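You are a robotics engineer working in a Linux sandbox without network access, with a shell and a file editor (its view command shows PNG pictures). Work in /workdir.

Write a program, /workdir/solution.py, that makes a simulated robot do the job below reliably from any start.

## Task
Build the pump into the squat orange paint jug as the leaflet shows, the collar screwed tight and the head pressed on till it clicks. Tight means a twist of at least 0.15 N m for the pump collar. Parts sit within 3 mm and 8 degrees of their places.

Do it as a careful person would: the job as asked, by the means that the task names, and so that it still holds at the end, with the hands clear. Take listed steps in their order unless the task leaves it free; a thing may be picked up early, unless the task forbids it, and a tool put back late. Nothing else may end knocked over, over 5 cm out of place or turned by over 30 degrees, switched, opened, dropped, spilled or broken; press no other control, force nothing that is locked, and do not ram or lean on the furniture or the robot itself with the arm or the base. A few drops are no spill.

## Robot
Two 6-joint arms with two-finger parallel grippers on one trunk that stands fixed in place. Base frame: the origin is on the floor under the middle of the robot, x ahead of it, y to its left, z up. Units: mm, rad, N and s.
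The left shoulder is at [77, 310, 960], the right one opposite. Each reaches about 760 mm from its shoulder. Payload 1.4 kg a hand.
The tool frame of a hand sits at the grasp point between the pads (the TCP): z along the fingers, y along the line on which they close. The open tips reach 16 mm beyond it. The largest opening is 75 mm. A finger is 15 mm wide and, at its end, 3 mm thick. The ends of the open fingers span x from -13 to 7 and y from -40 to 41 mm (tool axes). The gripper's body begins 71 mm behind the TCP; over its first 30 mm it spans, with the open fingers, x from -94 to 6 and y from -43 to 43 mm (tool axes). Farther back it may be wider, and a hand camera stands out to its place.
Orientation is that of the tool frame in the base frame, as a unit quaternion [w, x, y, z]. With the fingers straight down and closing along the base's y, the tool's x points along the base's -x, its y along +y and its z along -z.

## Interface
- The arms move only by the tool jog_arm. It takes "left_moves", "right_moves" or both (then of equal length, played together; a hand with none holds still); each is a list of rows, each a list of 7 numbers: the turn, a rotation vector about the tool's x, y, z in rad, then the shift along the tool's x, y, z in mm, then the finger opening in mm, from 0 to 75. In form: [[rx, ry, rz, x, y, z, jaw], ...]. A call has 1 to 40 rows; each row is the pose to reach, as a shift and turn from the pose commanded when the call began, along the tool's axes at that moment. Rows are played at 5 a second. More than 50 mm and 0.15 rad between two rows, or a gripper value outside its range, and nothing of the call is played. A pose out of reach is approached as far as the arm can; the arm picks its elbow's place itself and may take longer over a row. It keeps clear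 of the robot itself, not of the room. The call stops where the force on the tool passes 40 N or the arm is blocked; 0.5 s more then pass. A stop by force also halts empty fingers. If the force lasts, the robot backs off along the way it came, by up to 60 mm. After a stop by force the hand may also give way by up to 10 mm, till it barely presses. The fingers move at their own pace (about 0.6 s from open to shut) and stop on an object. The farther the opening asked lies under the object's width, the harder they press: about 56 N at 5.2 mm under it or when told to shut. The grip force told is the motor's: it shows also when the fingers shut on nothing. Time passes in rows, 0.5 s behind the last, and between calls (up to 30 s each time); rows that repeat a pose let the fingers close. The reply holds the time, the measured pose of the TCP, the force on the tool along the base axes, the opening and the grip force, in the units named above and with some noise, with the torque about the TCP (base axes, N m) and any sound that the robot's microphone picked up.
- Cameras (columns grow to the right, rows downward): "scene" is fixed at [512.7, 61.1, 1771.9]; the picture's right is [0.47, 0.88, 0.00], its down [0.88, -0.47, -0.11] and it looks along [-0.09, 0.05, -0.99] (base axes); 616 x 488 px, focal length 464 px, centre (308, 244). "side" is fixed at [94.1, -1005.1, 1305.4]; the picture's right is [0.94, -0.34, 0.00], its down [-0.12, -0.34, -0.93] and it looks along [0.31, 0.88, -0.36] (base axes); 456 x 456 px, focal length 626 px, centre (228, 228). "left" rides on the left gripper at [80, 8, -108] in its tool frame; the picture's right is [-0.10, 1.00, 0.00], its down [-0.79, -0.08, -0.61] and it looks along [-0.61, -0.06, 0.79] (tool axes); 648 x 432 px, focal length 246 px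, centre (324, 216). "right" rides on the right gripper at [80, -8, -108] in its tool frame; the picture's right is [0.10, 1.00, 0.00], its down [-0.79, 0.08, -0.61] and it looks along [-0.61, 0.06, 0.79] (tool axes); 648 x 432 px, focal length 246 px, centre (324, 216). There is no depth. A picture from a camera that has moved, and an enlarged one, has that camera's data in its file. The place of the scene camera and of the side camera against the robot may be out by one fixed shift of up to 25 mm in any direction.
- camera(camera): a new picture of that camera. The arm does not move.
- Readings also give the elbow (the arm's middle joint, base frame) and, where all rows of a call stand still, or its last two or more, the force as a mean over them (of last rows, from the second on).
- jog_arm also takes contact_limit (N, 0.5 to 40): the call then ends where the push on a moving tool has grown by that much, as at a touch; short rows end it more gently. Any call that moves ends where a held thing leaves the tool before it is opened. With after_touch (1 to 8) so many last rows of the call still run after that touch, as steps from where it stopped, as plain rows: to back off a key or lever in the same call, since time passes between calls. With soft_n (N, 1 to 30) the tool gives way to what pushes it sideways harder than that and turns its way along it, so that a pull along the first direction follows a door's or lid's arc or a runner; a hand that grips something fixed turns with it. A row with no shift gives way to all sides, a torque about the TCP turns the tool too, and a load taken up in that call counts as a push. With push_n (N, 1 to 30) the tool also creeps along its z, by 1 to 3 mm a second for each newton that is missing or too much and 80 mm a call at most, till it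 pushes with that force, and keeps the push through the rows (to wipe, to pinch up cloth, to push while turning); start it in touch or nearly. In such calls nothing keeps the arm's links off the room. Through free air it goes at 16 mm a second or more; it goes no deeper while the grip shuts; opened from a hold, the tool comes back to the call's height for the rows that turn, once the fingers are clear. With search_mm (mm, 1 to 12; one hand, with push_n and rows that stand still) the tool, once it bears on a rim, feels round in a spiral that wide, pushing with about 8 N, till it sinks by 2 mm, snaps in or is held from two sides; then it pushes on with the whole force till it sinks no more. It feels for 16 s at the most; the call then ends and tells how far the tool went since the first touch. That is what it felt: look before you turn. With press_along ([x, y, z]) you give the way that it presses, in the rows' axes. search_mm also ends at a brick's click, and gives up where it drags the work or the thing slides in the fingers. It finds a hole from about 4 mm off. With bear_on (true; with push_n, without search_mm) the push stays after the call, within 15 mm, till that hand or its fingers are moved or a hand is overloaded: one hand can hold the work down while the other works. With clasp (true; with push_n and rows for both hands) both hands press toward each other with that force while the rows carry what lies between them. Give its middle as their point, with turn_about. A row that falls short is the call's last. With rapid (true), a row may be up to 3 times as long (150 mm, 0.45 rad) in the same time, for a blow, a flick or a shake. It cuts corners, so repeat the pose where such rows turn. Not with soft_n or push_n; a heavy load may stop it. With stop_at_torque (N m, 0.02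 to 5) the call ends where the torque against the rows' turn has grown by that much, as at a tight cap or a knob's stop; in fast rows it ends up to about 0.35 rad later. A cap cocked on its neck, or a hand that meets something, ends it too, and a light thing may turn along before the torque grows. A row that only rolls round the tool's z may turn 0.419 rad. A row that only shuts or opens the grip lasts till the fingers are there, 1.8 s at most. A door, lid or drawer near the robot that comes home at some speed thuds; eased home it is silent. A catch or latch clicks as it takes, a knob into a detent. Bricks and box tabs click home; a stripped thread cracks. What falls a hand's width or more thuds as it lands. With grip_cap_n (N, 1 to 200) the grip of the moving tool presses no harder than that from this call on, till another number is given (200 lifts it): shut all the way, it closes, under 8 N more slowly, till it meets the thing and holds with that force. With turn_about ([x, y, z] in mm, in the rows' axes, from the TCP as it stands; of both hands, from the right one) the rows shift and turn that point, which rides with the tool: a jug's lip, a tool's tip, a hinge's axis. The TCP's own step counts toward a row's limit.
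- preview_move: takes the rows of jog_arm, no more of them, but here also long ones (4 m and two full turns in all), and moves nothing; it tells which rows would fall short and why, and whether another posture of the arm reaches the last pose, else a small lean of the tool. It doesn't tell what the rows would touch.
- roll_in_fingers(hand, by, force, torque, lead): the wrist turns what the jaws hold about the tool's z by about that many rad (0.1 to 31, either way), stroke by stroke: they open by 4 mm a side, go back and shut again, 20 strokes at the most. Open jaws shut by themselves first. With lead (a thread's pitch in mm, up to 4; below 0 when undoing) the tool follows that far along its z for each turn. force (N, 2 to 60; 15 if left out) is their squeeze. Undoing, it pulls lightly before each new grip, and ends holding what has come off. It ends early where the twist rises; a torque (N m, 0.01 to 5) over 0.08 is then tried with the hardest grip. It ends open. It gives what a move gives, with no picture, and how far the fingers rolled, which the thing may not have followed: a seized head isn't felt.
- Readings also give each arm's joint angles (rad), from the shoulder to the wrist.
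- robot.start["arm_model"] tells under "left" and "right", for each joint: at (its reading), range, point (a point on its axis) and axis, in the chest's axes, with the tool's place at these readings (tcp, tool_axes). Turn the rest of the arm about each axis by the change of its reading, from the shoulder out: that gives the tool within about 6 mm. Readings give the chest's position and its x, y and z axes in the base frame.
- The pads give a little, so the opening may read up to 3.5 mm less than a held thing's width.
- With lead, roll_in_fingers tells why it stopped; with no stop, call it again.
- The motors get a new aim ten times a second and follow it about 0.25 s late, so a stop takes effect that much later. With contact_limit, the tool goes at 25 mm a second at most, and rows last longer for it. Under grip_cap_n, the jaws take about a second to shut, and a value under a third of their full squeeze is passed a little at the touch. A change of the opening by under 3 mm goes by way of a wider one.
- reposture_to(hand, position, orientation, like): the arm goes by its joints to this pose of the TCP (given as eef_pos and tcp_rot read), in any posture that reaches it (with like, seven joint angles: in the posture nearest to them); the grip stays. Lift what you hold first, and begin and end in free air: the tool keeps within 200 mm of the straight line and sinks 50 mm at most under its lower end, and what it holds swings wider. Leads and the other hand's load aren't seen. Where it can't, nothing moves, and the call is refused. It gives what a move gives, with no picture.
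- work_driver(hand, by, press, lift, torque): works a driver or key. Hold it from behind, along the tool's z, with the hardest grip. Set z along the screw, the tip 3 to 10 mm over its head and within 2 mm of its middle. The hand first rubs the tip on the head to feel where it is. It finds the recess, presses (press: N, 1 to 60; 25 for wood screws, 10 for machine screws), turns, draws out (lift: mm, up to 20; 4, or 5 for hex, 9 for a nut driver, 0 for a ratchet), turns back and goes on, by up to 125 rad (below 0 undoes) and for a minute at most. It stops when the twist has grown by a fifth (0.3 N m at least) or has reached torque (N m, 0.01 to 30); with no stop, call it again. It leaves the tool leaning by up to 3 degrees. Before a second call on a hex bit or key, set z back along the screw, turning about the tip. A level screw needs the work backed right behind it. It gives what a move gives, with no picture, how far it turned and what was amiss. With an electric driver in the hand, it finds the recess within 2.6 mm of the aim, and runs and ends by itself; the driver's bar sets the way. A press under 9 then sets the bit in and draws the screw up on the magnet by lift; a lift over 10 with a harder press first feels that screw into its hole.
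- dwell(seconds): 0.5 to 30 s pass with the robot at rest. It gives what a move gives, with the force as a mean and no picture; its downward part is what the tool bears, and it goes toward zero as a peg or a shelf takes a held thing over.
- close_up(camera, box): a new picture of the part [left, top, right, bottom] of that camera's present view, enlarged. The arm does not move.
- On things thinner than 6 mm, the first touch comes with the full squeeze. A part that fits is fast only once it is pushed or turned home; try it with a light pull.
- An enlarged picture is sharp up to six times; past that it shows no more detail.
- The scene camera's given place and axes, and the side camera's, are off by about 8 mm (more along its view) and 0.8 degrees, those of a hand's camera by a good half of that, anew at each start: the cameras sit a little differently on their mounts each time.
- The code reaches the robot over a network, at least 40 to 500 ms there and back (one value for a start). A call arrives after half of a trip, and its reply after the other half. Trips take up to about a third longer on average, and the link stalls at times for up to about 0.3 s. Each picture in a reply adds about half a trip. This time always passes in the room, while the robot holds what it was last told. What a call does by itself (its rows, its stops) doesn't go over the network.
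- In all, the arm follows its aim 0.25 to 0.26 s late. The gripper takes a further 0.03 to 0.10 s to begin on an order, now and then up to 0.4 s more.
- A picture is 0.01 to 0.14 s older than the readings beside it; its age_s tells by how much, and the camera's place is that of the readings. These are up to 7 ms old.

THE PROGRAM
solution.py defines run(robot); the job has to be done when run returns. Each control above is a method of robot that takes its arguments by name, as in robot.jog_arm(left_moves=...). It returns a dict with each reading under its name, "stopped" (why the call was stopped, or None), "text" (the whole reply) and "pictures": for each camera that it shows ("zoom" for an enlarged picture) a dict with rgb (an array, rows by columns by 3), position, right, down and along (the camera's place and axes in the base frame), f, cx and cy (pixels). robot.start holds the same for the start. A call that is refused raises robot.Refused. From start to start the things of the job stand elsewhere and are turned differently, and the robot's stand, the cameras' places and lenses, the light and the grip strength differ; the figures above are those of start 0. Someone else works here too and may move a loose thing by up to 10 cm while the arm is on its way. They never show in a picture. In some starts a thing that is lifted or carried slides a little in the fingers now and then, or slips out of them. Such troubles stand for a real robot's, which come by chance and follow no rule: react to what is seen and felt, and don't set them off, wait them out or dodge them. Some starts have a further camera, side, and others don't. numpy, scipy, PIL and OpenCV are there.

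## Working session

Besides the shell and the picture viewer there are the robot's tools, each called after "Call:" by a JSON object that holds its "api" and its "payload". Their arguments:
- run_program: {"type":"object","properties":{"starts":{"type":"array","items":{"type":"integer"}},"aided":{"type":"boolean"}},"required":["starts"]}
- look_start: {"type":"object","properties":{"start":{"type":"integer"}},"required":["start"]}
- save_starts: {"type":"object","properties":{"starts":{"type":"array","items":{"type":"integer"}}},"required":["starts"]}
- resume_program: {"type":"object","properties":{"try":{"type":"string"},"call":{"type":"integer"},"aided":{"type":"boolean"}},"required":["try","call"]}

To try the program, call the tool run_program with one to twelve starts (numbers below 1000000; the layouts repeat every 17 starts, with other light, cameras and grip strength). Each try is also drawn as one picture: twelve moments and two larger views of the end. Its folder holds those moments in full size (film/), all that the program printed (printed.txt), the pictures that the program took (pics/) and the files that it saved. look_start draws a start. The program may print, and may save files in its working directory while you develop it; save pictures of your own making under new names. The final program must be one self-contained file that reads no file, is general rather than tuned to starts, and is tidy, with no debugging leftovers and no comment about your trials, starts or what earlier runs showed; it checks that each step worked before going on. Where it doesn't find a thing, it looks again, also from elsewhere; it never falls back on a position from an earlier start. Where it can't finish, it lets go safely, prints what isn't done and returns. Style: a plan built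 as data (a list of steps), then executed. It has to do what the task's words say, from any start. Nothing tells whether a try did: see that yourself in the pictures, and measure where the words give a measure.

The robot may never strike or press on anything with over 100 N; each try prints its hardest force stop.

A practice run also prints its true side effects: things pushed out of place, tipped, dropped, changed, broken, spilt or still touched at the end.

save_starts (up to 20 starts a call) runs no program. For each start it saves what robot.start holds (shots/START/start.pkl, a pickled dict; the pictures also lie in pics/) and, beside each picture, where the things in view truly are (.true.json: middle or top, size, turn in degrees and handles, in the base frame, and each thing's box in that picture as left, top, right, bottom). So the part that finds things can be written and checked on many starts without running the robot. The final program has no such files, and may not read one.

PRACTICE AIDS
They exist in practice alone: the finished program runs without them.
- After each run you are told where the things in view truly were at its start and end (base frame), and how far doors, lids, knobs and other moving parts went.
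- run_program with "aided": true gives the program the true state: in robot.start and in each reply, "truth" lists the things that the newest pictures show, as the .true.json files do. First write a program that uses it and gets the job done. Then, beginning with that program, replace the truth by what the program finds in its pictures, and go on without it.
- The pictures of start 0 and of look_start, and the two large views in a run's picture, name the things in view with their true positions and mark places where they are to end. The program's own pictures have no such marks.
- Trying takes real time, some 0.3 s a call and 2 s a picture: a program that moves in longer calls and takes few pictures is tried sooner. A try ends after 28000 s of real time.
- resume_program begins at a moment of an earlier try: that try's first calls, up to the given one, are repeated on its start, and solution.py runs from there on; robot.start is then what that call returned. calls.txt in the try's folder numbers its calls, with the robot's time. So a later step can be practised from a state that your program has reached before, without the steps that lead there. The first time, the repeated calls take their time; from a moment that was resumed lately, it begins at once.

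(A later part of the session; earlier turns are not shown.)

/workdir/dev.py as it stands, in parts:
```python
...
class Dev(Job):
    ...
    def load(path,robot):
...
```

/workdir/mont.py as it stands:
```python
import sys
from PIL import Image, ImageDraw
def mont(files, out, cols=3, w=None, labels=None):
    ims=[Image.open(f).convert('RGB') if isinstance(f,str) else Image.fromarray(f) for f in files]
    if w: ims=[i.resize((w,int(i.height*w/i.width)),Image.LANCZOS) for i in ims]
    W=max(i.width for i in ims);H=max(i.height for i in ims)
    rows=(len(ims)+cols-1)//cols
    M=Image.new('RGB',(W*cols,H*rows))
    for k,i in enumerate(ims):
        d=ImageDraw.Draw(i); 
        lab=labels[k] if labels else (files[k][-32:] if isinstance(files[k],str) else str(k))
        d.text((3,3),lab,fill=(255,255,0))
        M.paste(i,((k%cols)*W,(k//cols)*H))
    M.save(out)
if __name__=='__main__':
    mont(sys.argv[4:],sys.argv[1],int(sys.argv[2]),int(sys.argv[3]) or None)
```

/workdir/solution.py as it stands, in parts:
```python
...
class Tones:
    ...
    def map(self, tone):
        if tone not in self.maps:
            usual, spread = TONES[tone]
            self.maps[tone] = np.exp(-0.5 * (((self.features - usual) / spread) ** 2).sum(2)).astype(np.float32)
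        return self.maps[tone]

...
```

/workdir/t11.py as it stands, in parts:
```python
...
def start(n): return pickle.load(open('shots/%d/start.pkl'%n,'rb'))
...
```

```bash
cd /workdir && cat src/e_shop.py
```

```text
# ---------------------------------------------------------------- the robot at its table

class Trouble(Exception):
    """A step did not go as planned."""


class Lost(Trouble):
    """Things are not where they were believed to be."""

    def __init__(self, things):
        super().__init__("it has lost the " + " and the ".join(thing.name for thing in things))
        self.things = things


def raised(T, height):
    return pose(UP * height) @ T


def eased(length):
    """Shares of a way that is so many strides long, in steps that grow at its start and shrink toward its end."""
    count = int(length + 3.5)
    k = np.arange(count)
    steps = np.minimum(np.minimum((k + 1) / 2, 0.7 ** (4 - count + k).clip(0)), 1)
    return np.cumsum(steps) / steps.sum()


def between(A, B, stride):
    """Poses on the straight way from A to B, without A."""
    shift, spin = B[:3, 3] - A[:3, 3], rotvec(inv(A) @ B)
    shares = eased(max(np.linalg.norm(shift) / stride, np.linalg.norm(spin) / 0.07))
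    return np.array([pose(A[:3, 3] + shift * s, A[:3, :3] @ rot(spin * s)) for s in shares])


def misfits(report, things, least=0.62, samples=14):
    return [thing for thing in things if thing in report and report[thing][0] >= samples and report[thing][1] < least]


def merit(report, subjects):
    counts, shares = np.transpose(list(report.values()))
    weights = np.sqrt(counts) * [1 + (frame in subjects) for frame in report] + 1e-9
    return weights @ shares / weights.sum()


class Workshop:
    """Moving and looking, with the belief kept up to date."""

    def __init__(self, robot):
        self.robot = robot
        self.belief = Belief()
        self.arms = [Arm(robot, side, self.belief) for side in ("left", "right")]
        self.table = self.belief.add("table", None, pose(UP * TABLE), sigma=[0, 0, 2, 0, 0, 0])
        self.things = {name: self.belief.add(name, self.table, np.eye(4), solids, [0] * 6)
                       for name, solids in SHAPES.items()}
        for thing in self.things.values():
            thing.shown = False
        for name in HOLDERS:
            self.shelve(name)
        self.jug, self.label = self.things["jug"], self.things["label"]
        seen = robot.start["pictures"]["scene"]
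        axes = squared(np.transpose([seen["right"], seen["down"], seen["along"]]))
        self.scene = self.belief.add("scene", None, pose(seen["position"], axes), sigma=[14, 14, 16, 0.7, 0.7, 0.7])
        self.heard = ""
        self.homes = {}
        self.missing = []
        self.clicked = False
        for arm in self.arms:
            view = View(arm.camera, robot.start["pictures"][arm.side])
            self.belief.refine(view, arm.fingers, self.belief.seek(view, arm.fingers))

    def shelve(self, name):
        holder, T, play = HOLDERS[name]
        self.belief.place(self.things[name], self.things[holder], T, play)

    def other(self, arm):
        return self.arms[arm is self.arms[0]]

    def present(self):
        return [thing for thing in self.things.values() if thing.present()]

    def standing(self):
        return [thing for thing in self.present() if thing.parent is self.table]

    def family(self, thing):
        """The thing and all that it carries."""
        return [other for other in self.present() if thing in other.chain()]

    def base_of(self, thing):
        """The lowest thing of a stack."""
        return thing if thing.parent not in self.things.values() else self.base_of(thing.parent)

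    # ------------------------------------------------------------ room

    def room(self, arm, postures, opening=None, ignore=()):
        """For each posture, the least gap between the arm and the things on the table, up to 40 mm."""
        centres, radii = arm.spheres(postures, opening)
        gaps = np.minimum(centres[..., 2] - self.table.point()[2], radii + 40)
        for thing in self.present():
            if thing in ignore or thing is arm.held:
                continue
            local = apply(inv(thing.world()), centres)
            for solid in thing.solids:
                near = np.linalg.norm(local - solid.centre, axis=-1) < solid.reach + gaps
                if near.any():
                    gaps[near] = np.minimum(gaps[near], solid.gap(local[near]))
        return (gaps - radii).min(1)

    def apart(self, arm, postures, other_postures=None):
        """For each posture, the gap to the other arm beyond the 25 mm that the arms keep between them."""
        other = self.other(arm)
        centres, radii = arm.spheres(postures)
        others, other_radii = other.spheres(other.posture() if other_postures is None else other_postures)
        reach = radii[:, None] + np.tile(other_radii, len(others))
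        return np.array([(cdist(c, others.reshape(-1, 3)) - reach).min() for c in centres]) - 25

    # ------------------------------------------------------------ moving

    def play(self, arm, aims, **options):
        """Commands the joint aims in turn. Returns why the arm stopped early, or None."""
        aims = arm.paced(aims)
        for first in range(0, len(aims), 40):
            before, part = arm.q, aims[first:first + 40]
            reply = self.robot.jog_arm(**{arm.side + "_moves": arm.rows(part)}, **options)
            for each in self.arms:
                each.take(reply)
            self.heard += "".join(line for line in reply["text"].splitlines() if line.startswith("heard"))
            travel = np.abs(arm.q - before).max()
            arm.aim = part[-1]
            arm.friction.drift(travel)
            stop = reply["stopped"] or ("out of reach" if "out of reach" in reply["text"] else None)
            if stop:
                arm.aim = arm.q
                arm.friction.restart(arm.read.point(), *((1, 0.003) if reply["stopped"] else (15, 0.04)))
            if arm.held:
                self.unsettle(arm.held, min(0.3 + 3 * travel, 2))
            for each in self.arms:
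                self.check_hold(each)
            if stop:
                return stop
        return None

    def check_hold(self, arm):
        thing = arm.held
        if thing and arm.width < 0.5 * arm.hold_width:
            arm.held = None
            self.belief.place(thing, self.table, inv(self.table.world()) @ thing.world(), [0] * 6)
            thing.shown = False
            raise Lost([thing])

    def bear(self, arm, tools, pushes):
        """Moves in touch with the work, pushing down (N) at the pads. Returns as play does."""
        postures = self.postures(arm, tools) - arm.offsets()
        aims, _ = arm.aims_along(postures)
        pushes = np.broadcast_to(pushes, len(postures))
        aims += [arm.strain(q, push) for q, push in zip([arm.q, *postures], [pushes[0], *pushes])]
        return self.play(arm, np.r_[aims, aims[-1:]])

    def drive(self, arm, postures):
        """Moves through free air along true postures. If the hand falls short, anything may have been pushed."""
        aims, way = arm.aims_along(postures - arm.offsets())
        stop = self.play(arm, np.r_[aims, aims[-1:]])
        if stop or np.linalg.norm(arm.tool.point() - arm.forward(postures[-1])[:3, 3]) > 25:
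            self.missing = self.standing()
            raise Trouble("the %s arm was stopped: %s" % (arm.side, stop or "it has met something"))
        arm.learn(way)

    def postures(self, arm, tools):
        postures, margins = arm.solve(tools, arm.q)
        if margins.min() < -0.1:
            raise Trouble("the way is out of the %s arm's reach" % arm.side)
        return postures

    def slide(self, arm, goal):
        """A straight move."""
        self.drive(arm, self.postures(arm, between(arm.tool.world(), goal, 6)))

    def settle(self, arm, goal, level=1.0, height=2.0, point=PAD, tries=8):
        """Brings a point of the hand to its place in the goal, within tolerances in mm. Returns whether it did."""
        tolerances = np.array([level, level, height, 0.02, 0.02, 0.03])
        far = 0
        for turn in range(tries + 1):
            now = arm.tool.world()
            miss = np.r_[apply(goal, point) - apply(now, point), rotvec(goal @ inv(now))]
            size = np.abs(miss / tolerances)
            there = max(np.hypot(*size[:2]), size[2], size[3:].max() / 1.5) < 1 + 0.1 * max(turn - 3, 0)
            if there or turn == tries:
                return there
            if np.linalg.norm(miss[:3]) > 10 or np.linalg.norm(miss[3:]) > 0.06:
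                far += 1
                if far > 2:
                    raise Trouble("the %s hand does not get to its place" % arm.side)
                self.slide(arm, goal)
            else:
                self.slip(arm, arm.best_slip(miss, point, tolerances))

    def slip(self, arm, step):
        friction, before, way = arm.friction, arm.q + arm.angles, np.sign(step)
        ready = arm.led(arm.q, way)
        aim = ready + step + way * friction.stuck * 0.4 * Friction.JUMP
        stop = self.play(arm, arm.limited([ready, (ready + aim) / 2, aim, aim]))
        if stop:
            raise Trouble("the %s arm was stopped: %s" % (arm.side, stop))
        gone = (arm.q + arm.angles - before) / 2
        slid = np.sign(gone) * (np.abs(gone) > 0.4 * Friction.JUMP + 0.0005)
        friction.stuck = np.where((slid == way) | (way == 0), 0, friction.stuck + 1)
        arm.learn(slid)

    def dip(self, arm, depth):
        """Moves the hand down or up by the shoulder alone, so that no other joint jerks it aside."""
        step = -np.eye(6)[1] * depth / arm.point_rates(arm.q, PAD)[2, 1]
        shares = np.r_[0, eased(abs(depth) / 4), 1]
        self.play(arm, arm.limited(arm.led(arm.q, np.sign(step)) + shares[:, None] * step))

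    def route(self, arm, goal, thrift):
        """A clear way to the goal as true postures: straight, or else by one or two places of more room.

        thrift, from 0 to 1, is how much of the usual room to spare may be given up.
        """
        start = arm.posture()
        (end,), (margin,) = arm.solve(goal)
        if margin < 0:
            raise Trouble("a place is out of the %s arm's reach" % arm.side)
        room = min(20 - 14 * thrift, self.room(arm, [start, end]).min() - 1)
        apart = min(10, self.apart(arm, [start, end]).min() - 1) - 12 * thrift

        def leg(a, b):
            length, turn = np.sum(strides(arm.forward(np.linspace(a, b, 9))), axis=1)
            postures = a + (b - a) * eased(max(length / 20, turn / 0.07, np.abs(b - a).max() / 0.09))[:, None]
            clear = self.room(arm, postures).min() >= room and self.apart(arm, postures).min() >= apart
            return postures if clear else None

        def havens(q):
            T = arm.forward(q)
            inward = -rot(UP * arm.bearing(T[:3, 3]))[:, 0]
            shifts = [UP * up + inward * back for up, back in
                      ((0, 0), (50, 0), (60, 50), (120, 30), (0, 80), (130, 110), (200, 60), (60, 170), (220, 160))]
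            postures, margins = arm.solve([pose(shift) @ T for shift in shifts], q)
            return [q] + list(postures[1:][margins[1:] > 0.03])

        outs = [(q, leg(start, q) if k else np.zeros((0, 6))) for k, q in enumerate(havens(start))]
        ins = [(q, leg(q, end) if k else np.zeros((0, 6))) for k, q in enumerate(havens(end))]
        pairs = [(a, b) for a in outs for b in ins if a[1] is not None and b[1] is not None]
        for (a, first), (b, last) in sorted(pairs, key=lambda pair: len(pair[0][1]) + len(pair[1][1])):
            middle = leg(a, b)
            if middle is not None:
                return np.concatenate([first, middle, last])
        return None

    def travel(self, arm, goal):
        for thrift in (0, 0.5, 1):
            postures = self.route(arm, goal, thrift)
            if postures is not None:
                return self.drive(arm, postures)
        raise Trouble("no clear way for the %s arm" % arm.side)

    def jaws(self, arm, opening, **options):
        arm.jaw = float(np.clip(opening, 0, 75))
        self.play(arm, [arm.aim] * 2, **options)

    # ------------------------------------------------------------ looking

    def picture(self, camera, focus=None, radius=None):
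        """A view through a camera, enlarged so that a ball round the focus fills it."""
        if focus is not None:
            whole = self.robot.start["pictures"][camera.name]
            size = np.array(whole["rgb"].shape[1::-1])
            local = apply(inv(camera.world()), focus)
            depth = max(local[2], 30)
            half = size / 2 * np.clip(2 * radius * whole["f"] / depth / size.min(), 1 / 6, 1)
            middle = np.clip(whole["f"] * local[:2] / depth + [whole["cx"], whole["cy"]], half, size - half)
            if half[0] < 0.45 * size[0]:
                window = [int(round(x)) for x in np.r_[middle - half, middle + half]]
                return View(camera, self.robot.close_up(camera=camera.name, box=window)["pictures"]["zoom"])
        return View(camera, self.robot.camera(camera=camera.name)["pictures"][camera.name])

    def loosen_hold(self, thing, sigma):
        """Allows for a held thing shifting and turning about the pads. The ball's turn neither shows nor matters."""
        self.belief.loosen(thing, np.repeat([1, thing.name != "ball"], 3) * sigma, inv(thing.T) @ pose(PAD))

    def unsettle(self, thing, size):
        """Allows for a thing having shifted by about size mm, in the ways that it is free to."""
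        base = self.base_of(thing)
        if base.parent is not self.table:
            return self.loosen_hold(base, size * np.array([1, 0.1, 1, 0.4, 2, 0.4]))
        self.belief.loosen(base, size * np.array([1, 1, 0, 0, 0, base.name in ("board", "block")]))
        if thing is not base:
            self.belief.jostle(thing, min(size / 2, 1))
            beyond_play = max(size - 2, 0) * np.array([0.2, 0.2, 0.5, 0.5, 0.5, thing.name == "head"])
            self.belief.loosen(thing, beyond_play, thing.rest[2])

    def take_in(self, view):
        """Returns for each thing how many samples of its outline were in sight and the share that met an edge.

        Held things are left out for the scene camera, from which the hand hides them.
        """
        for arm in self.arms:
            self.belief.loosen(arm.tool, [0.2, 0.2, 0.2, 0.06, 0.06, 0.06])
        frames = [thing for thing in self.present() if view.camera is not self.scene or self.table in thing.chain()]
        frames += [each for arm in self.arms if arm.held in frames or arm.camera is view.camera for each in arm.fingers]
        guess = self.belief.seek(view, frames)
        if np.abs(guess.reshape(-1, 6)[:, 3:]).max() > 0.12:
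            self.belief.shift(guess)
            guess = self.belief.seek(view, frames)
        report = self.belief.refine(view, frames, guess)
        for thing in self.standing():
            self.unsettle(thing, 1.0 if view.camera is self.scene else 0.1)
        return report

    def loads_in_hand(self):
        """Whether all that the hands hold is believed to lie at their pads."""
        return all(arm.held.solids[0].gap(apply(inv(arm.held.T) @ arm.fingers[0].T, PAD)) < 0.4 * arm.width
                   for arm in self.arms if arm.held)

    def fit(self, view, subjects, shifts=(0, 3, 10)):
        """Takes in a view, allowing for ever greater shifts of the hands and the things till they fit it well.

        A subject that still fits badly is then sought by itself, with all else staying as it was found. Unless it is
        held, it may be anywhere by now, so only a good fit is believed.
        """
        before, best, doubtful = self.belief.copy(), None, subjects
        for size in shifts:
            self.belief.restore(before)
            for arm in self.arms:
                arm.doubt(np.full(6, 0.001 * size))
            for thing in doubtful:
                self.unsettle(thing, size)
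            report = self.take_in(view)
            if best is None or self.loads_in_hand() and merit(report, subjects) > merit(best, subjects) + 0.03:
                best, after = report, self.belief.copy()
            if merit(best, subjects) > 0.85 and not misfits(best, subjects, 0.78):
                break
            doubtful = dict.fromkeys([*subjects, *misfits(best, self.present(), 0.78)])
        for thing in misfits(best, subjects, 0.78):
            self.belief.restore(after)
            self.unsettle(thing, shifts[-1])
            for _ in range(2):
                self.belief.shift(self.belief.seek(view, [thing]))
            report = self.take_in(view)
            believable = not misfits(report, [thing], 0.78) if self.table in thing.chain() else self.loads_in_hand()
            if believable and merit(report, subjects) > merit(best, subjects) + 0.03:
                best, after = report, self.belief.copy()
        astray = misfits(best, subjects, samples=30)
        self.belief.restore(before if astray else after)
        if astray:
            raise Lost(astray)
        return best

    def look(self, arm, focus, radius, *subjects):
        return self.fit(self.picture(arm.camera, focus, radius), subjects)
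```

```bash
cd /workdir && P=runs/053_start5002/pics; python3 mont.py v/a.png 4 400 $P/318_right.png $P/320_zoom.png $P/324_zoom.png $P/328_zoom.png $P/330_right.png $P/332_left.png $P/333_zoom.png $P/337_zoom.png $P/338_zoom.png $P/346_zoom.png $P/347_zoom.png $P/350_right.png $P/352_zoom.png $P/354_zoom.png $P/359_zoom.png $P/361_right.png $P/363_left.png $P/364_zoom.png $P/370_right.png $P/373_scene.png
```

```text
(no output)
```

View /workdir/v/a.png

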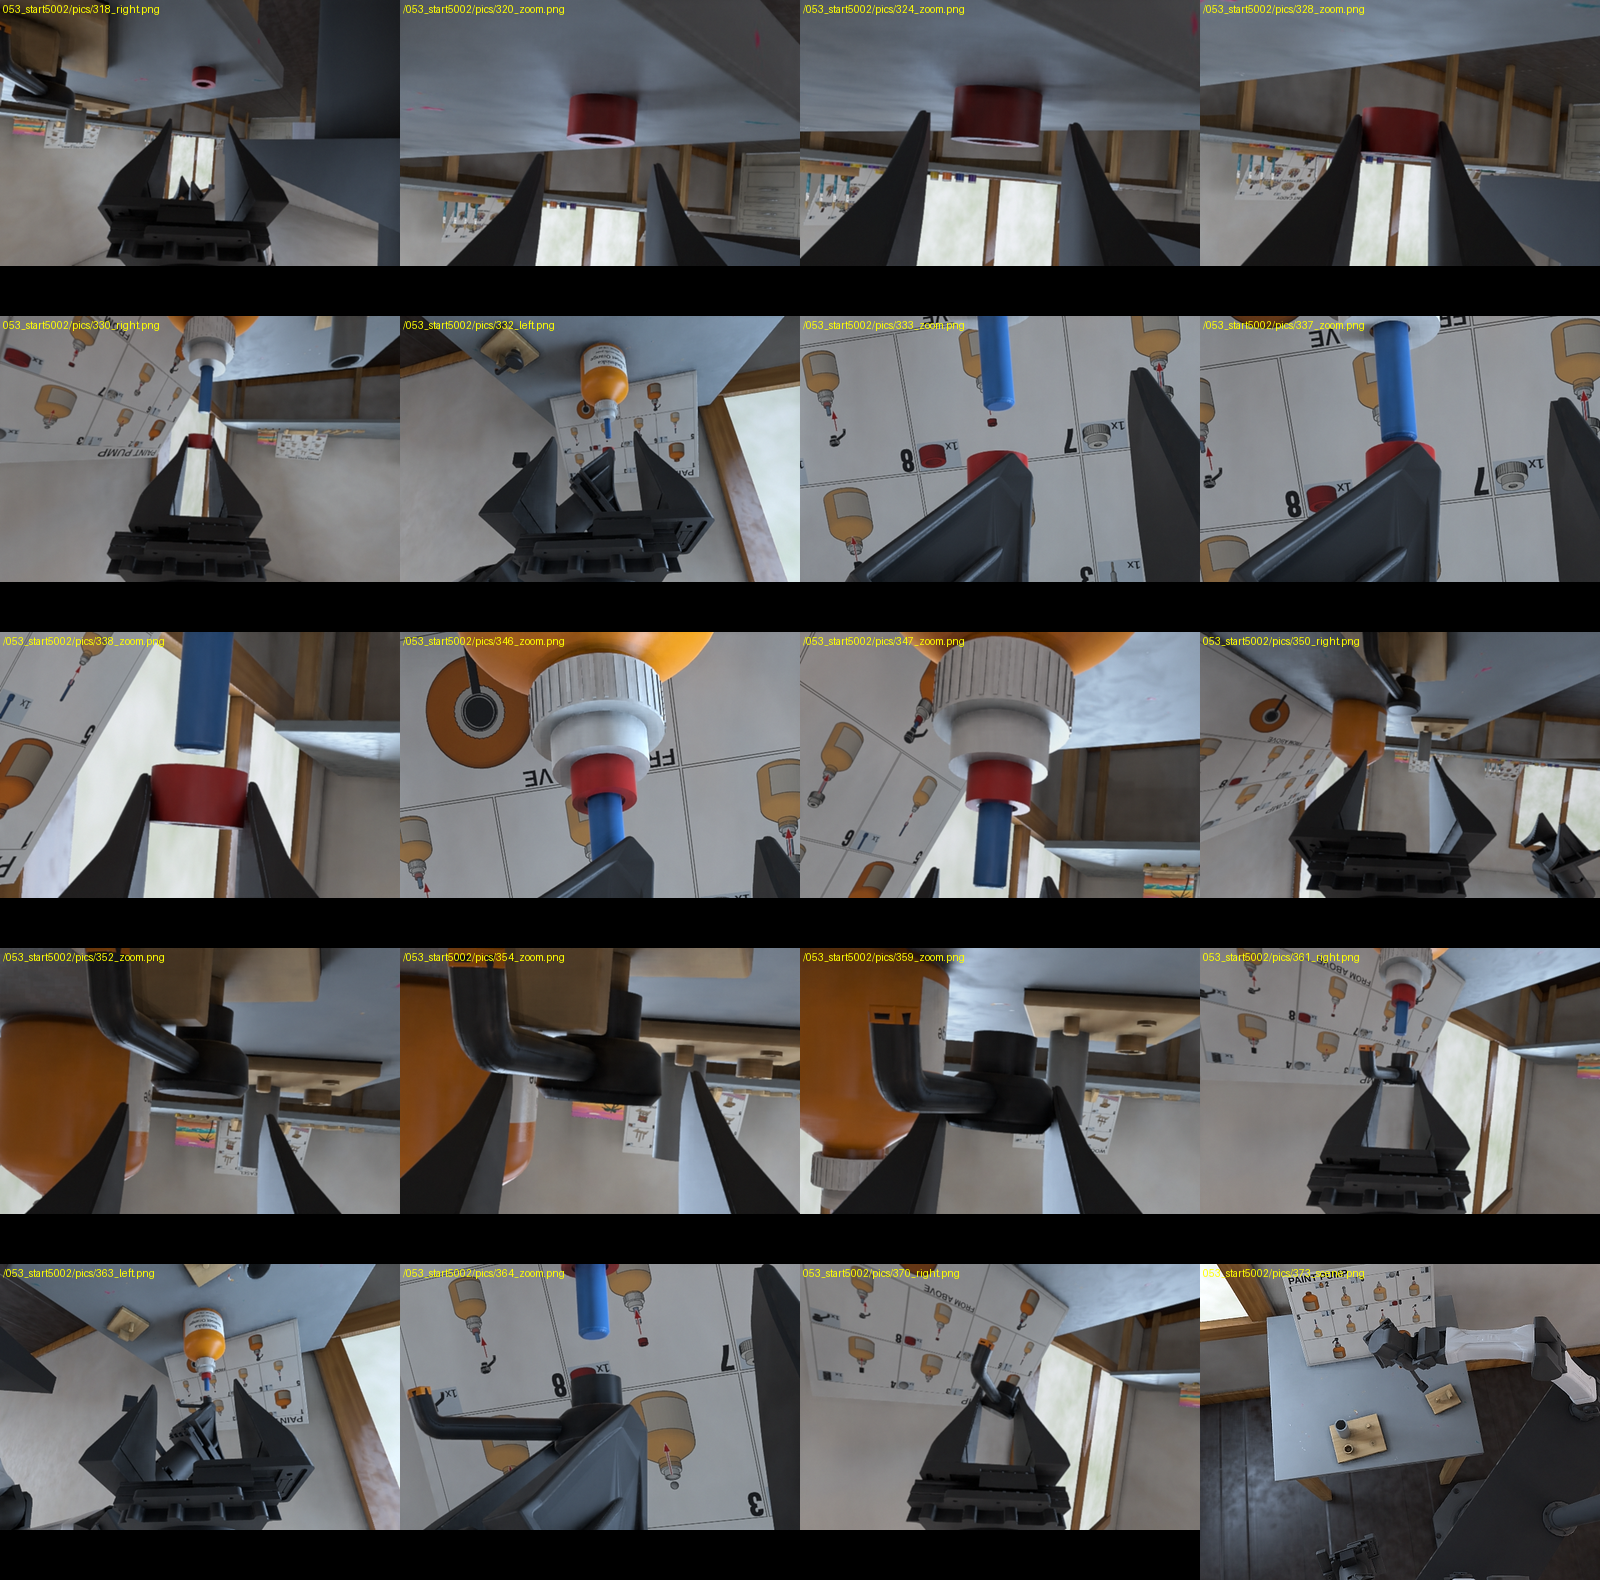

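```bash
cd /workdir && cp pump.py pump_053.py && cat > probe.py <<'EOF'
def run(robot):
    print(robot.start['text'][:1500])
    for cam in ('left','right'):
        r=robot.camera(camera=cam)
        for t in r.get('truth') or []: print(cam,t['name'],t.get('centre'),t.get('tilt'),t.get('foot_top_z'))
    robot.close_up(camera='left',box=[270,150,400,237])
    robot.close_up(camera='right',box=[240,80,410,193])
    for k in range(3):
        print(robot.dwell(seconds=2)['text'][:900])
    r=robot.camera(camera='left')
    for t in r.get('truth') or []: print(t['name'],t.get('centre'),t.get('tilt'),t.get('foot_top_z'))
EOF
cp probe.py solution.py; cat src/d_arm.py
```

```text
# ---------------------------------------------------------------- an arm

class Friction:
    """How far the joints come to rest behind their aims, learned on the way.

    The unknowns are a centre and a half width for each joint, and the shift and turn by which the commanded pose
    differs from the program's account of it.
    """

    JUMP = np.array([2.3, 7.0, 5.0, 6.5, 3.5, 3.5]) / 1000
    HALF = np.array([2.2, 13.0, 5.0, 7.0, 5.0, 5.0]) / 1000

    def __init__(self):
        self.mean = np.r_[np.zeros(6), self.HALF, np.zeros(6)]
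        self.cover = np.diag(np.r_[0.5 * self.JUMP, 0.5 * self.JUMP, np.zeros(6)] ** 2)
        self.stuck = np.zeros(6)
        self.origin = np.zeros(3)

    def restart(self, origin, shift, turn):
        self.origin, self.mean[12:], self.cover[12:, :], self.cover[:, 12:] = origin, 0, 0, 0
        self.cover[12:, 12:] = np.diag(np.repeat([shift, turn], 3) ** 2)

    def rates(self, way, kinematics):
        T, J, _ = kinematics
        lever = np.eye(6)
        lever[:3, 3:] = np.cross(T[:3, 3] - self.origin, np.eye(3))
        return np.c_[np.eye(6), np.diag(way), np.linalg.solve(J, lever)]

    def lead(self, way, kinematics):
        return self.rates(way, kinematics) @ self.mean

    def drift(self, travel):
        """Friction and sag change with the posture."""
        keep = np.r_[np.full(12, np.exp(-0.4 * travel - 0.004)), np.ones(6)]
        usual = np.r_[np.zeros(6), self.HALF, self.mean[12:]]
        self.mean = usual + keep * (self.mean - usual)
        fresh = np.r_[0.5 * self.JUMP, 0.4 * self.JUMP, np.zeros(6)] ** 2 * (1 - keep ** 2)
        self.cover = self.cover * np.outer(keep, keep) + np.diag(fresh + np.r_[[0] * 12, [0.1 * travel] * 3, [0] * 3])

    def learn(self, way, lead, kinematics):
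        """way is zero for the joints that did not slide."""
        rates = self.rates(way, kinematics)[way != 0]
        miss = lead[way != 0] - rates @ self.mean
        spread = rates @ self.cover @ rates.T + np.diag((0.35 * self.JUMP[way != 0]) ** 2)
        spread += np.diag(np.maximum(miss ** 2 / 6 - np.diag(spread), 0))
        gain = self.cover @ rates.T @ np.linalg.inv(spread)
        self.mean = self.mean + gain @ miss
        self.cover = self.cover - gain @ spread @ gain.T


class Arm:
    """Kinematics, the believed error of the readings, and moves that lead each joint by its friction."""

    JOINTS = [0, 1, 3, 4, 5, 6]
    OFFSETS = 0.025
    STIFFNESS = np.array([80.0, 80.0, 80.0, 10.0, 10.0, 10.0])
    EASY = np.array([0.0, 0.6, 1.3, 0.7, np.pi / 2, 0.0])

    def __init__(self, robot, side, belief):
        self.side, self.sign, self.belief = side, 1 if side == "left" else -1, belief
        model = robot.start["arm_model"][side]
        chest = pose(robot.start["chest position"], squared(np.transpose(robot.start["chest axes"])))
        self.zero, self.range = np.array(model["at"])[self.JOINTS], np.array(model["range"])[self.JOINTS]
        self.points = apply(chest, np.array(model["point"])[self.JOINTS])
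        self.axes = unit(np.array(model["axis"])[self.JOINTS]) @ chest[:3, :3].T
        self.home = chest @ pose(model["tcp"], squared(np.transpose(model["tool_axes"])))
        self.screws = np.zeros((6, 4, 4))
        for screw, axis, point in zip(self.screws, self.axes, self.points):
            screw[:3, :3], screw[:3, 3] = np.cross(np.eye(3), axis), np.cross(point, axis)
        self.friction = Friction()
        self.jaw = 75.0
        self.held, self.hold_width = None, 0.0
        self.read = belief.add(side + " reading", None, np.eye(4))
        self.tool = belief.add(side + " hand", self.read, np.eye(4), PALM, [0] * 6)
        self.camera = belief.add(side, self.tool, camera_mount(self.sign), sigma=[2.5, 2.5, 5.5, 0.35, 0.35, 0.35])
        self.fingers = [belief.add(side + " finger", self.tool, np.eye(4), finger(sign)) for sign in (1, -1)]
        self.q = None
        self.take(robot.start)
        self.doubt(np.full(6, self.OFFSETS))
        self.aim = self.q
        self.friction.restart(self.read.point(), 1.5, 0.007)

    def kinematics(self, q):
        """The tool's pose, its shift and turn with each joint (base axes) and the joints' places, for any postures."""
        angles = np.asarray(q) - self.zero
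        T = np.broadcast_to(np.eye(4), angles.shape[:-1] + (4, 4))
        axes, points = [], []
        for k, screw in enumerate(self.screws):
            axes.append(T[..., :3, :3] @ self.axes[k])
            points.append(T[..., :3, :3] @ self.points[k] + T[..., :3, 3])
            angle = angles[..., k, None, None]
            T = T @ (np.eye(4) + np.sin(angle) * screw + (1 - np.cos(angle)) * screw @ screw)
        T = T @ self.home
        axes, points = np.stack(axes, -2), np.stack(points, -2)
        return T, np.concatenate([np.cross(axes, T[..., None, :3, 3] - points), axes], -1).swapaxes(-1, -2), points

    def forward(self, q):
        return self.kinematics(q)[0]

    def solve(self, poses, seed=None):
        """Postures for many poses, and how far each keeps from the joints' limits (below zero: out of reach)."""
        poses = np.reshape(poses, (-1, 4, 4))
        q = np.tile(self.EASY if seed is None else seed, (len(poses), 1))
        if seed is None:
            q[:, 0] = self.bearing(poses[:, :3, 3]) * self.axes[0, 2]
        scale = np.array([1, 1, 1, 200, 200, 200])
        for _ in range(25):
            T, J, _ = self.kinematics(q)
            turn = Rotation.from_matrix(poses[:, :3, :3] @ T[:, :3, :3].swapaxes(1, 2)).as_rotvec()
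            miss, J = np.c_[poses[:, :3, 3] - T[:, :3, 3], turn] * scale, J * scale[:, None]
            if np.abs(miss).max() < 0.002:
                break
            step = np.linalg.solve(J.swapaxes(1, 2) @ J + 20 * np.eye(6), J.swapaxes(1, 2) @ miss[..., None])[..., 0]
            q = q + step / np.maximum(np.abs(step).max(1, keepdims=True) / 0.4, 1)
            q = np.clip(q, self.range[:, 0] - 0.2, self.range[:, 1] + 0.2)
        margin = np.minimum(q - self.range[:, 0], self.range[:, 1] - q) - [0, 0, 0.3, 0, 0.15, 0]
        return q, np.where(np.abs(miss).max(1) < 0.3, margin.min(1), -1.0)

    def bearing(self, points):
        away = np.asarray(points) - self.points[0]
        return np.arctan2(away[..., 1], away[..., 0])

    def own_rates(self, q):
        """How the tool shifts and turns with each joint, along its own axes."""
        T, J, _ = self.kinematics(q)
        return np.kron(np.eye(2), T[:3, :3].T) @ J

    def doubt(self, joint_sigmas):
        rates = self.own_rates(self.q) * joint_sigmas
        self.belief.cover[self.tool.slot, self.tool.slot] += rates @ rates.T

    def posture(self):
        """The posture that the arm is believed truly to have."""
        return self.solve(self.tool.world(), self.q)[0][0]

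    def offsets(self):
        return self.posture() - self.q

    def spheres(self, postures, opening=None):
        """Centres, for each posture, and radii of spheres that cover the arm, its hand and its load."""
        hand = hand_spheres(max(self.width, self.jaw) if opening is None else opening)
        if self.held is not None:
            skin = apply(self.held.T, np.concatenate([solid.skin() for solid in self.held.solids]))
            hand = np.r_[hand, np.c_[skin, np.ones(len(skin))]]
        tools, _, joints = self.kinematics(np.reshape(postures, (-1, 6)))
        links = np.concatenate([np.linspace(joints[:, k], joints[:, k + 1], 6, axis=1) for k in (1, 2)], 1)
        centres = hand[:, :3] @ tools[:, :3, :3].swapaxes(1, 2) + tools[:, None, :3, 3]
        return np.concatenate([centres, links], 1), np.r_[hand[:, 3], np.full(links.shape[1], 60.0)]

    def take(self, reply):
        """Takes in new readings. The hand's error is carried along as an error of the joints."""
        before = self.q
        w, x, y, z = reply[self.side + "_tcp_rot"]
        self.read.T = pose(reply[self.side + "_eef_pos"], Rotation.from_quat([x, y, z, w]).as_matrix())
        self.angles = np.array(reply[self.side + "_joint angles"])[self.JOINTS]
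        self.q = self.solve(self.read.T, self.angles)[0][0]
        self.width = reply[self.side + "_gripper_width"]
        self.torque = np.array(reply[self.side + "_torque"])
        for frame, sign in zip(self.fingers, (1, -1)):
            frame.T = pose((0, sign * self.width / 2, 0))
        if before is not None:
            was = self.own_rates(before)
            blame = was.T @ np.linalg.inv(was @ was.T + np.diag(np.repeat([1.5, 0.003], 3) / self.OFFSETS) ** 2)
            change = np.eye(6) + (self.own_rates(self.q) - was) @ blame
            self.tool.T = nudge(change @ twist_of(self.tool.T))
            self.belief.carry(self.tool, change)
            travel = np.abs(self.q - before)
            self.doubt(np.minimum(0.5 * travel, 0.002) + 0.01 * np.minimum(travel + travel[1:4].max(), 1.2))

    def paced(self, aims):
        """The aims, with more between them where a step would be too long for a row."""
        aims = np.r_[[self.aim], aims]
        shifts, turns = strides(self.forward(aims))
        counts = np.maximum(shifts / 42, turns / 0.125).astype(int) + 1
        return np.concatenate([np.linspace(a, b, count + 1)[1:] for a, b, count in zip(aims, aims[1:], counts)])

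    def rows(self, aims):
        """Rows for jog_arm that lead the commanded pose through the given joint aims."""
        steps = inv(self.forward(self.aim)) @ self.forward(np.asarray(aims))
        return [[*map(float, rotvec(T)), *map(float, T[:3, 3]), float(self.jaw)] for T in steps]

    def learn(self, way):
        """Learns from where the joints that slid came to rest, and mends the account of the commanded pose."""
        friction = self.friction
        friction.learn(way, self.aim - self.q, self.kinematics(self.q))
        error = pose(friction.origin) @ nudge(-friction.mean[12:]) @ pose(-friction.origin)
        self.aim = self.solve(error @ self.forward(self.aim), self.aim)[0][0]
        friction.mean[12:] = 0

    def limited(self, aims):
        return np.clip(aims, self.range[:, 0] + 0.005, self.range[:, 1] - 0.005)

    def led(self, posture, way):
        """The aim that leaves the joints at a posture when they slide the given way."""
        return posture + self.friction.lead(way, self.kinematics(posture))

    def point_rates(self, q, point):
        """How a point of the hand shifts, and the hand turns, with each joint (base axes)."""
        T, J, _ = self.kinematics(q)
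        return np.r_[J[:3] + np.cross(J[3:].T, T[:3, :3] @ point).T, J[3:]]

    def strain(self, q, push):
        """How far the aims must lie beyond the joints for a push (N) down at the pads."""
        return self.point_rates(q, PAD)[2] * -push / 1000 / self.STIFFNESS

    def aims_along(self, postures):
        """Joint aims that bring the readings through the postures, and the way each joint slides at the end."""
        steps = np.diff(np.r_[[self.q], postures], axis=0)
        aims, way = [], np.zeros(6)
        for k, posture in enumerate(postures):
            ahead = steps[k:k + 4].sum(0)
            way = np.where(np.abs(ahead) > 0.25 * Friction.JUMP, np.sign(ahead), way)
            if k == 0:
                aims.append(self.led(self.q, 0.8 * way))
            aims.append(self.led(posture, way))
        run = (np.abs(steps) * np.cumprod((steps * way > 0)[::-1], axis=0)[::-1]).sum(0)
        return self.limited(aims), way * (run > Friction.JUMP)

    def best_slip(self, miss, point, tolerances):
        """Joints move in jumps. Returns the joint steps that are likely to leave the least of a small miss."""
        J, miss = self.point_rates(self.q, point) / tolerances[:, None], miss / tolerances
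        best = (np.inf, None)
        for used in (np.arange(1, 64)[:, None] >> np.arange(6)) % 2:
            A = J * used
            step = np.linalg.solve(A.T @ A + 1e2 * np.eye(6), A.T @ miss)
            step = np.sign(step) * np.maximum(np.abs(step), Friction.JUMP) * used
            cost = ((miss - J @ step) ** 2).sum() + ((0.4 * Friction.JUMP * A) ** 2).sum()
            if cost < best[0]:
                best = (cost, step)
        return best[1]
```

Call:
{"api": "resume_program", "payload": {"try": "053_start5002", "call": 319, "aided": true}}

```text
start 5002: the program ran to its end; ended at 685 s after 8 calls; force stops 0; side effects: pump head is still touched; picture: runs/054_start5002/film.png
truly, at the start (base frame, mm): squat paint jug middle [595.0, -62.0, 807.0], turned -150.0 degrees; pump barrel middle [581.0, 141.0, 820.0], turned -127.0 degrees; valve ball middle [492.0, 114.0, 761.0], turned 143.0 degrees; pump spring middle [536.0, 81.0, 769.0], turned 143.0 degrees; pump piston middle [538.0, 174.0, 787.0], turned 143.0 degrees; dose ring middle [301.0, -88.0, 746.0], turned 142.0 degrees; pump collar middle [372.0, -30.0, 756.0], turned -159.0 degrees; pump head middle [405.0, -137.0, 776.0], turned -28.0 degrees; peg block middle [408.0, -131.0, 758.0], turned -118.0 degrees; drying board middle [540.0, 128.0, 787.0], turned -127.0 degrees
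truly, at the end (base frame, mm): squat paint jug middle [592.0, -60.0, 807.0], turned -162.0 degrees; pump barrel middle [593.0, -59.0, 820.0], turned -163.0 degrees; valve ball middle [593.0, -59.0, 821.0], turned 116.0 degrees; pump spring middle [593.0, -59.0, 848.0], turned 108.0 degrees; pump piston middle [593.0, -60.0, 900.0], turned 116.0 degrees; dose ring middle [592.0, -59.0, 900.0], turned 73.0 degrees; pump collar middle [592.0, -60.0, 877.0], turned -22.0 degrees; pump head middle [566.0, -65.0, 949.0], turned -82.0 degrees; pump leaflet middle [738.0, -172.0, 873.0], turned -135.0 degrees; drying board middle [539.0, 128.0, 787.0], turned -127.0 degrees; peg block middle [407.0, -131.0, 758.0], turned -117.0 degrees
t_force: [-1.3, 0.1, -1.0]
right_mean force: [-0.61, -0.36, -0.76]
right_torque: [0.0, 0.0, 0.04]
right_gripper_width: 30.7
right_grip_force: 56.7
right_joint angles: [0.553, 0.696, 0.0, 1.171, 0.48, 2.147, 0.452]
right_elbow: [220.6, -199.3, 1166.2]
chest position: [-0.0, 0.0, 960.1]
chest axes: [[1.0, 0.0, 0.0], [0.0, 1.0, 0.0], [0.0, 0.0, 1.0]]
t: 682.0
left_eef_pos: [493.3, 112.3, 1016.1]
left_tcp_rot: [0.26, 0.501, 0.811, -0.154]
left_contact_force: [-1.2, 0.2, 1.0]
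left_mean force: [-1.19, 0.62, -0.41]
left_torque: [-0.01, 0.0, -0.03]
left_gripper_width: 74.6
left_grip_force: 0.1
left_joint angles: [0.323, 0.497, 0.0, 1.11, 1.063, 1.161, -0.684]
left_elbow: [198.2, 254.9, 1192.5]
right_eef_pos: [587.0, -61.9, 963.8]
right_tcp_rot: [0.452, 0.065, 0.888, -0.05]
right_contact_force: [-0.5, 0.2, -1.2]
right_mean force: [-0.54, -0.25, -0.6]
right_torque: [0.01, -0.05, -0.02]
right_gripper_width: 30.7
right_grip_force: 57.5
right_joint angles: [0.553, 0.696, 0.0, 1.169, 0.48, 2.147, 0.452]
right_elbow: [220.6, -199.3, 1166.2]
chest position: [-0.0, 0.0, 960.1]
chest axes: [[1.0, 0.0, 0.0], [0.0, 1.0, 0.0], [0.0, 0.0, 1.0]]
t: 684.9
left_eef_pos: [493.3, 112.3, 1016.0]
left_tcp_rot: [0.26, 0.501, 0.811, -0.154]
left_contact_force: [-0.4, 0.8, -0.7]
left_mean force: [-1.18, 0.7, -0.43]
left_torque: [-0.02, 0.04, -0.06]
left_gripper_width: 74.6
left_grip_force: 0.0
left_joint angles: [0.323, 0.497, 0.0, 1.11, 1.063, 1.161, -0.684]
left_elbow: [198.2, 254.9, 1192.5]
right_eef_pos: [587.0, -61.9, 963.9]
right_tcp_rot: [0.451, 0.065, 0.888, -0.051]
right_contact_force: [-0.3, -0.3, 0.0]
right_mean force: [-0.48, -0.29, -0.64]
right_torque: [-0.02, -0.02, -0.05]
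right_gripper_width: 30.7
right_grip_force: 56.6
right_joint angles: [0.553, 0.696, 0.0, 1.169, 0.48, 2.147, 0.452]
right_elbow: [220.6, -199.3, 1166.2]
chest position: [-0.0, 0.0, 960.1]
chest axes: [[1.0, 0.0, 0.0], [0.0, 1.0, 0.0], [0.0, 0.0, 1.0]]
squat paint jug [592.0, -60.0, 807.0] 0 [740.0, 874.0]
pump barrel [593.0, -59.0, 820.0] 0 [752.0, 889.0]
valve ball [593.0, -59.0, 821.0] 11 [813.0, 829.0]
pump spring [593.0, -59.0, 848.0] 0 [831.0, 865.0]
pump piston [593.0, -60.0, 900.0] 0 [865.0, 935.0]
dose ring [592.0, -59.0, 900.0] 0 [893.0, 906.0]
pump collar [592.0, -60.0, 877.0] 0 [861.0, 893.0]
pump head [566.0, -65.0, 949.0] 1 [934.0, 963.0]
pump leaflet [738.0, -172.0, 873.0] 0 [740.0, 1005.0]
drying board [539.0, 128.0, 787.0] 0 [740.0, 835.0]
peg block [407.0, -131.0, 758.0] 0 [740.0, 776.0]
```

```bash
cd /workdir && head -22 runs/054_start5002/printed.txt; ls runs/054_start5002/pics | grep png | tail -6; P=runs/054_start5002/pics; python3 mont.py v/a.png 2 648 $(ls $P/*zoom.png | tail -2); python3 - <<'EOF'
import json
for n in ('361_right','370_right'):
    print(json.load(open('/workdir/runs/053_start5002/pics/%s.json'%n)))
EOF
```

```text
t: 674.6
left_eef_pos: [493.2, 112.5, 1016.1]
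left_tcp_rot: [0.26, 0.501, 0.811, -0.154]
left_contact_force: [-0.3, -0.2, 0.6]
left_torque: [-0.02, 0.03, -0.02]
left_gripper_width: 74.6
left_grip_force: 0.1
left_joint angles: [0.321, 0.497, 0.0, 1.11, 1.063, 1.161, -0.684]
left_elbow: [198.2, 253.1, 1192.6]
right_eef_pos: [586.8, -61.7, 963.4]
right_tcp_rot: [0.452, 0.065, 0.888, -0.051]
right_contact_force: [-1.1, -0.7, -0.8]
right_torque: [-0.03, -0.02, -0.01]
right_gripper_width: 30.7
right_grip_force: 56.7
right_joint angles: [0.553, 0.696, 0.0, 1.171, 0.48, 2.147, 0.452]
right_elbow: [221.1, -202.2, 1166.3]
right joints allow a turn about the tool's z of: [1.571, -1.222]
chest position: [-0.0, 0.0, 960.1]
chest axes: [[1.0, 0.0, 0.0], [0.0, 1.0, 0.0], [0.0, 0.0, 1.0]]
left squat paint jug [592.0, -60.0, 807.0] 0 [740.0, 874.0]
left pump barrel [593.0, -59.0, 820.0] 0 [752.0, 889.0]
368_left.png
369_right.png
370_zoom.png
371_zoom.png
375_left.png
{'position': [451.6, -43.1, 982.1], 'right': [0.0979, 0.9903, -0.0986], 'down': [-0.0124, 0.1003, 0.9948], 'along': [0.9951, -0.0962, 0.0222], 'f': 245.6, 'cx': 324.0, 'cy': 216.0, 'age_s': 0.034}
{'position': [450.7, -49.2, 973.3], 'right': [0.1024, 0.9849, -0.1399], 'down': [0.014, 0.1391, 0.9902], 'along': [0.9946, -0.1034, 0.0004], 'f': 245.6, 'cx': 324.0, 'cy': 216.0, 'age_s': 0.047}
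```

View /workdir/v/a.png

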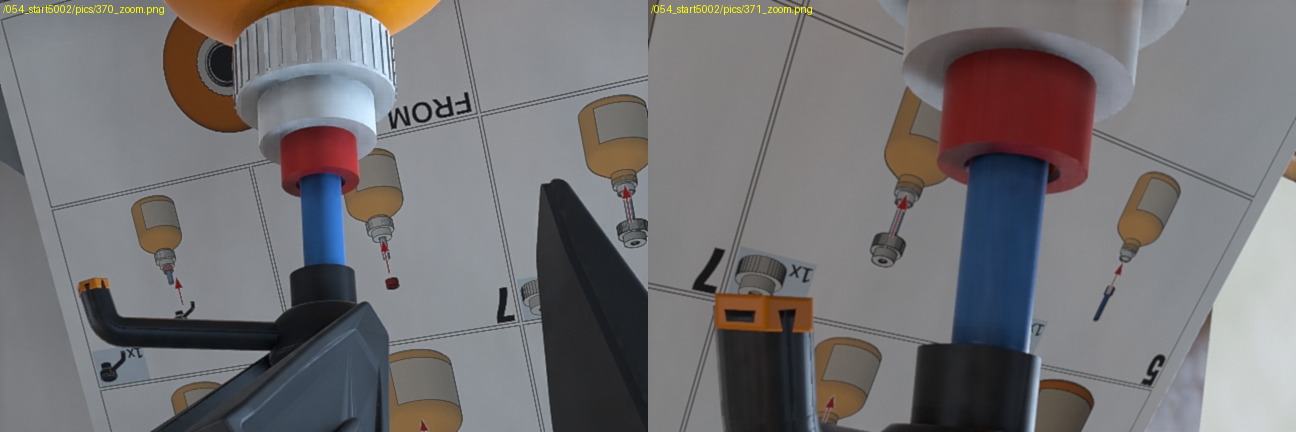

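```bash
cd /workdir; cat > probe.py <<'EOF'
def run(robot):
    def brief(r): print([l for l in r['text'].split('\n') if not l.startswith(('left','chest'))], r['stopped'])
    brief(robot.start)
    for cam in ('left','scene'):
        r=robot.camera(camera=cam); brief(r)
        for t in r.get('truth') or []: print(cam,t['name'],t.get('centre'),t.get('tilt'),t.get('foot_top_z'))
EOF
cp probe.py solution.py
```

```text
(no output)
```

Call:
{"api": "resume_program", "payload": {"try": "053_start5002", "call": 320, "aided": true}}

```text
start 5002: the program ran to its end; ended at 677 s after 2 calls; force stops 1, the hardest at 40 N; side effects: pump jug on the floor; pump barrel on the floor; pump collar on the floor; pump ring on the floor; pump head is still touched; picture: runs/055_start5002/film.png
truly, at the start (base frame, mm): squat paint jug middle [595.0, -62.0, 807.0], turned -150.0 degrees; pump barrel middle [581.0, 141.0, 820.0], turned -127.0 degrees; valve ball middle [492.0, 114.0, 761.0], turned 143.0 degrees; pump spring middle [536.0, 81.0, 769.0], turned 143.0 degrees; pump piston middle [538.0, 174.0, 787.0], turned 143.0 degrees; dose ring middle [301.0, -88.0, 746.0], turned 142.0 degrees; pump collar middle [372.0, -30.0, 756.0], turned -159.0 degrees; pump head middle [405.0, -137.0, 776.0], turned -28.0 degrees; peg block middle [408.0, -131.0, 758.0], turned -118.0 degrees; drying board middle [540.0, 128.0, 787.0], turned -127.0 degrees
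truly, at the end (base frame, mm): squat paint jug middle [-147.0, -850.0, 52.0], turned -170.0 degrees; pump piston middle [-133.0, -963.0, 49.0], turned -2.0 degrees; dose ring middle [1475.0, 1247.0, 6.0], turned 155.0 degrees; pump collar middle [-135.0, -919.0, 51.0], turned -159.0 degrees; pump head middle [578.0, -22.0, 979.0], turned -72.0 degrees; pump leaflet middle [745.0, -181.0, 873.0], turned -133.0 degrees; drying board middle [539.0, 128.0, 787.0], turned -127.0 degrees; peg block middle [407.0, -131.0, 758.0], turned -117.0 degrees
['t: 676.0', 'right_eef_pos: [604.0, -22.5, 995.6]', 'right_tcp_rot: [0.496, 0.082, 0.863, 0.05]', 'right_contact_force: [0.2, 0.1, 1.2]', 'right_torque: [0.02, -0.04, 0.02]', 'right_gripper_width: 31.1', 'right_grip_force: 56.9', 'right_joint angles: [0.565, 0.686, 0.0, 1.148, 0.34, 2.047, 0.503]', 'right_elbow: [218.1, -202.2, 1167.3]', "right joints allow a turn about the tool's z of: [1.571, -1.047]", 'heard: thud, thud, thud, thud', 'stops so far: 1, the hardest at 40 N', 'stopped in row 3 (right hand): the force on the tool passed its limit at 40 N (the readings are from after the stop); the commanded pose is now the measured one'] stopped in row 3 (right hand): the force on the tool passed its limit at 40 N (the readings are from after the stop); the commanded pose is now the measured one
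['taken'] None
left squat paint jug [66.0, -796.0, 57.0] 106 [-29.0, 143.0]
left pump piston [75.0, -905.0, 25.0] 105 [3.0, 47.0]
left dose ring [1352.0, 1203.0, 19.0] 114 [2.0, 36.0]
left pump collar [68.0, -863.0, 38.0] 105 [3.0, 72.0]
left pump head [579.0, -21.0, 981.0] 39 [943.0, 1018.0]
left pump leaflet [745.0, -181.0, 873.0] 0 [740.0, 1005.0]
left drying board [539.0, 128.0, 787.0] 0 [740.0, 835.0]
left peg block [407.0, -131.0, 758.0] 0 [740.0, 776.0]
['taken'] None
scene squat paint jug [-121.0, -851.0, 54.0] 94 [-22.0, 129.0]
scene pump piston [-105.0, -964.0, 46.0] 94 [29.0, 62.0]
scene dose ring [1469.0, 1239.0, 10.0] 20 [-1.0, 22.0]
scene pump collar [-108.0, -920.0, 49.0] 94 [16.0, 81.0]
scene pump head [578.0, -22.0, 979.0] 38 [941.0, 1017.0]
scene pump leaflet [745.0, -181.0, 873.0] 0 [740.0, 1005.0]
scene drying board [539.0, 128.0, 787.0] 0 [740.0, 835.0]
scene peg block [407.0, -131.0, 758.0] 0 [740.0, 776.0]
```

```bash
cd /workdir && cat > probe.py <<'EOF'
import numpy as np
from scipy.spatial.transform import Rotation
MOVES=eval(open('/workdir/moves.txt').read())
def run(robot):
    r=robot.start
    for d,n in MOVES:
        w,x,y,z=r['right_tcp_rot']; R=Rotation.from_quat([x,y,z,w]).as_matrix()
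        v=R.T@np.array(d,float)
        r=robot.jog_arm(right_moves=[[0,0,0,*map(float,v*min((k+1)/n,1)),0] for k in range(n+1)])
        c=robot.close_up(camera='left',box=[270,150,400,237])
        tr={t['name'].split()[-1]:(t['centre'],t['tilt']) for t in c.get('truth') or []}
        print(d,r['right_eef_pos'],r['right_contact_force'],r['stopped'],[l for l in r['text'].split('\n') if l.startswith('heard')],*[(k,tr.get(k)) for k in ('head','piston','jug')])
        if r['stopped']: break
EOF
cp probe.py solution.py; echo "[((0,0,5),2)]*7" > moves.txt
```

```text
(no output)
```

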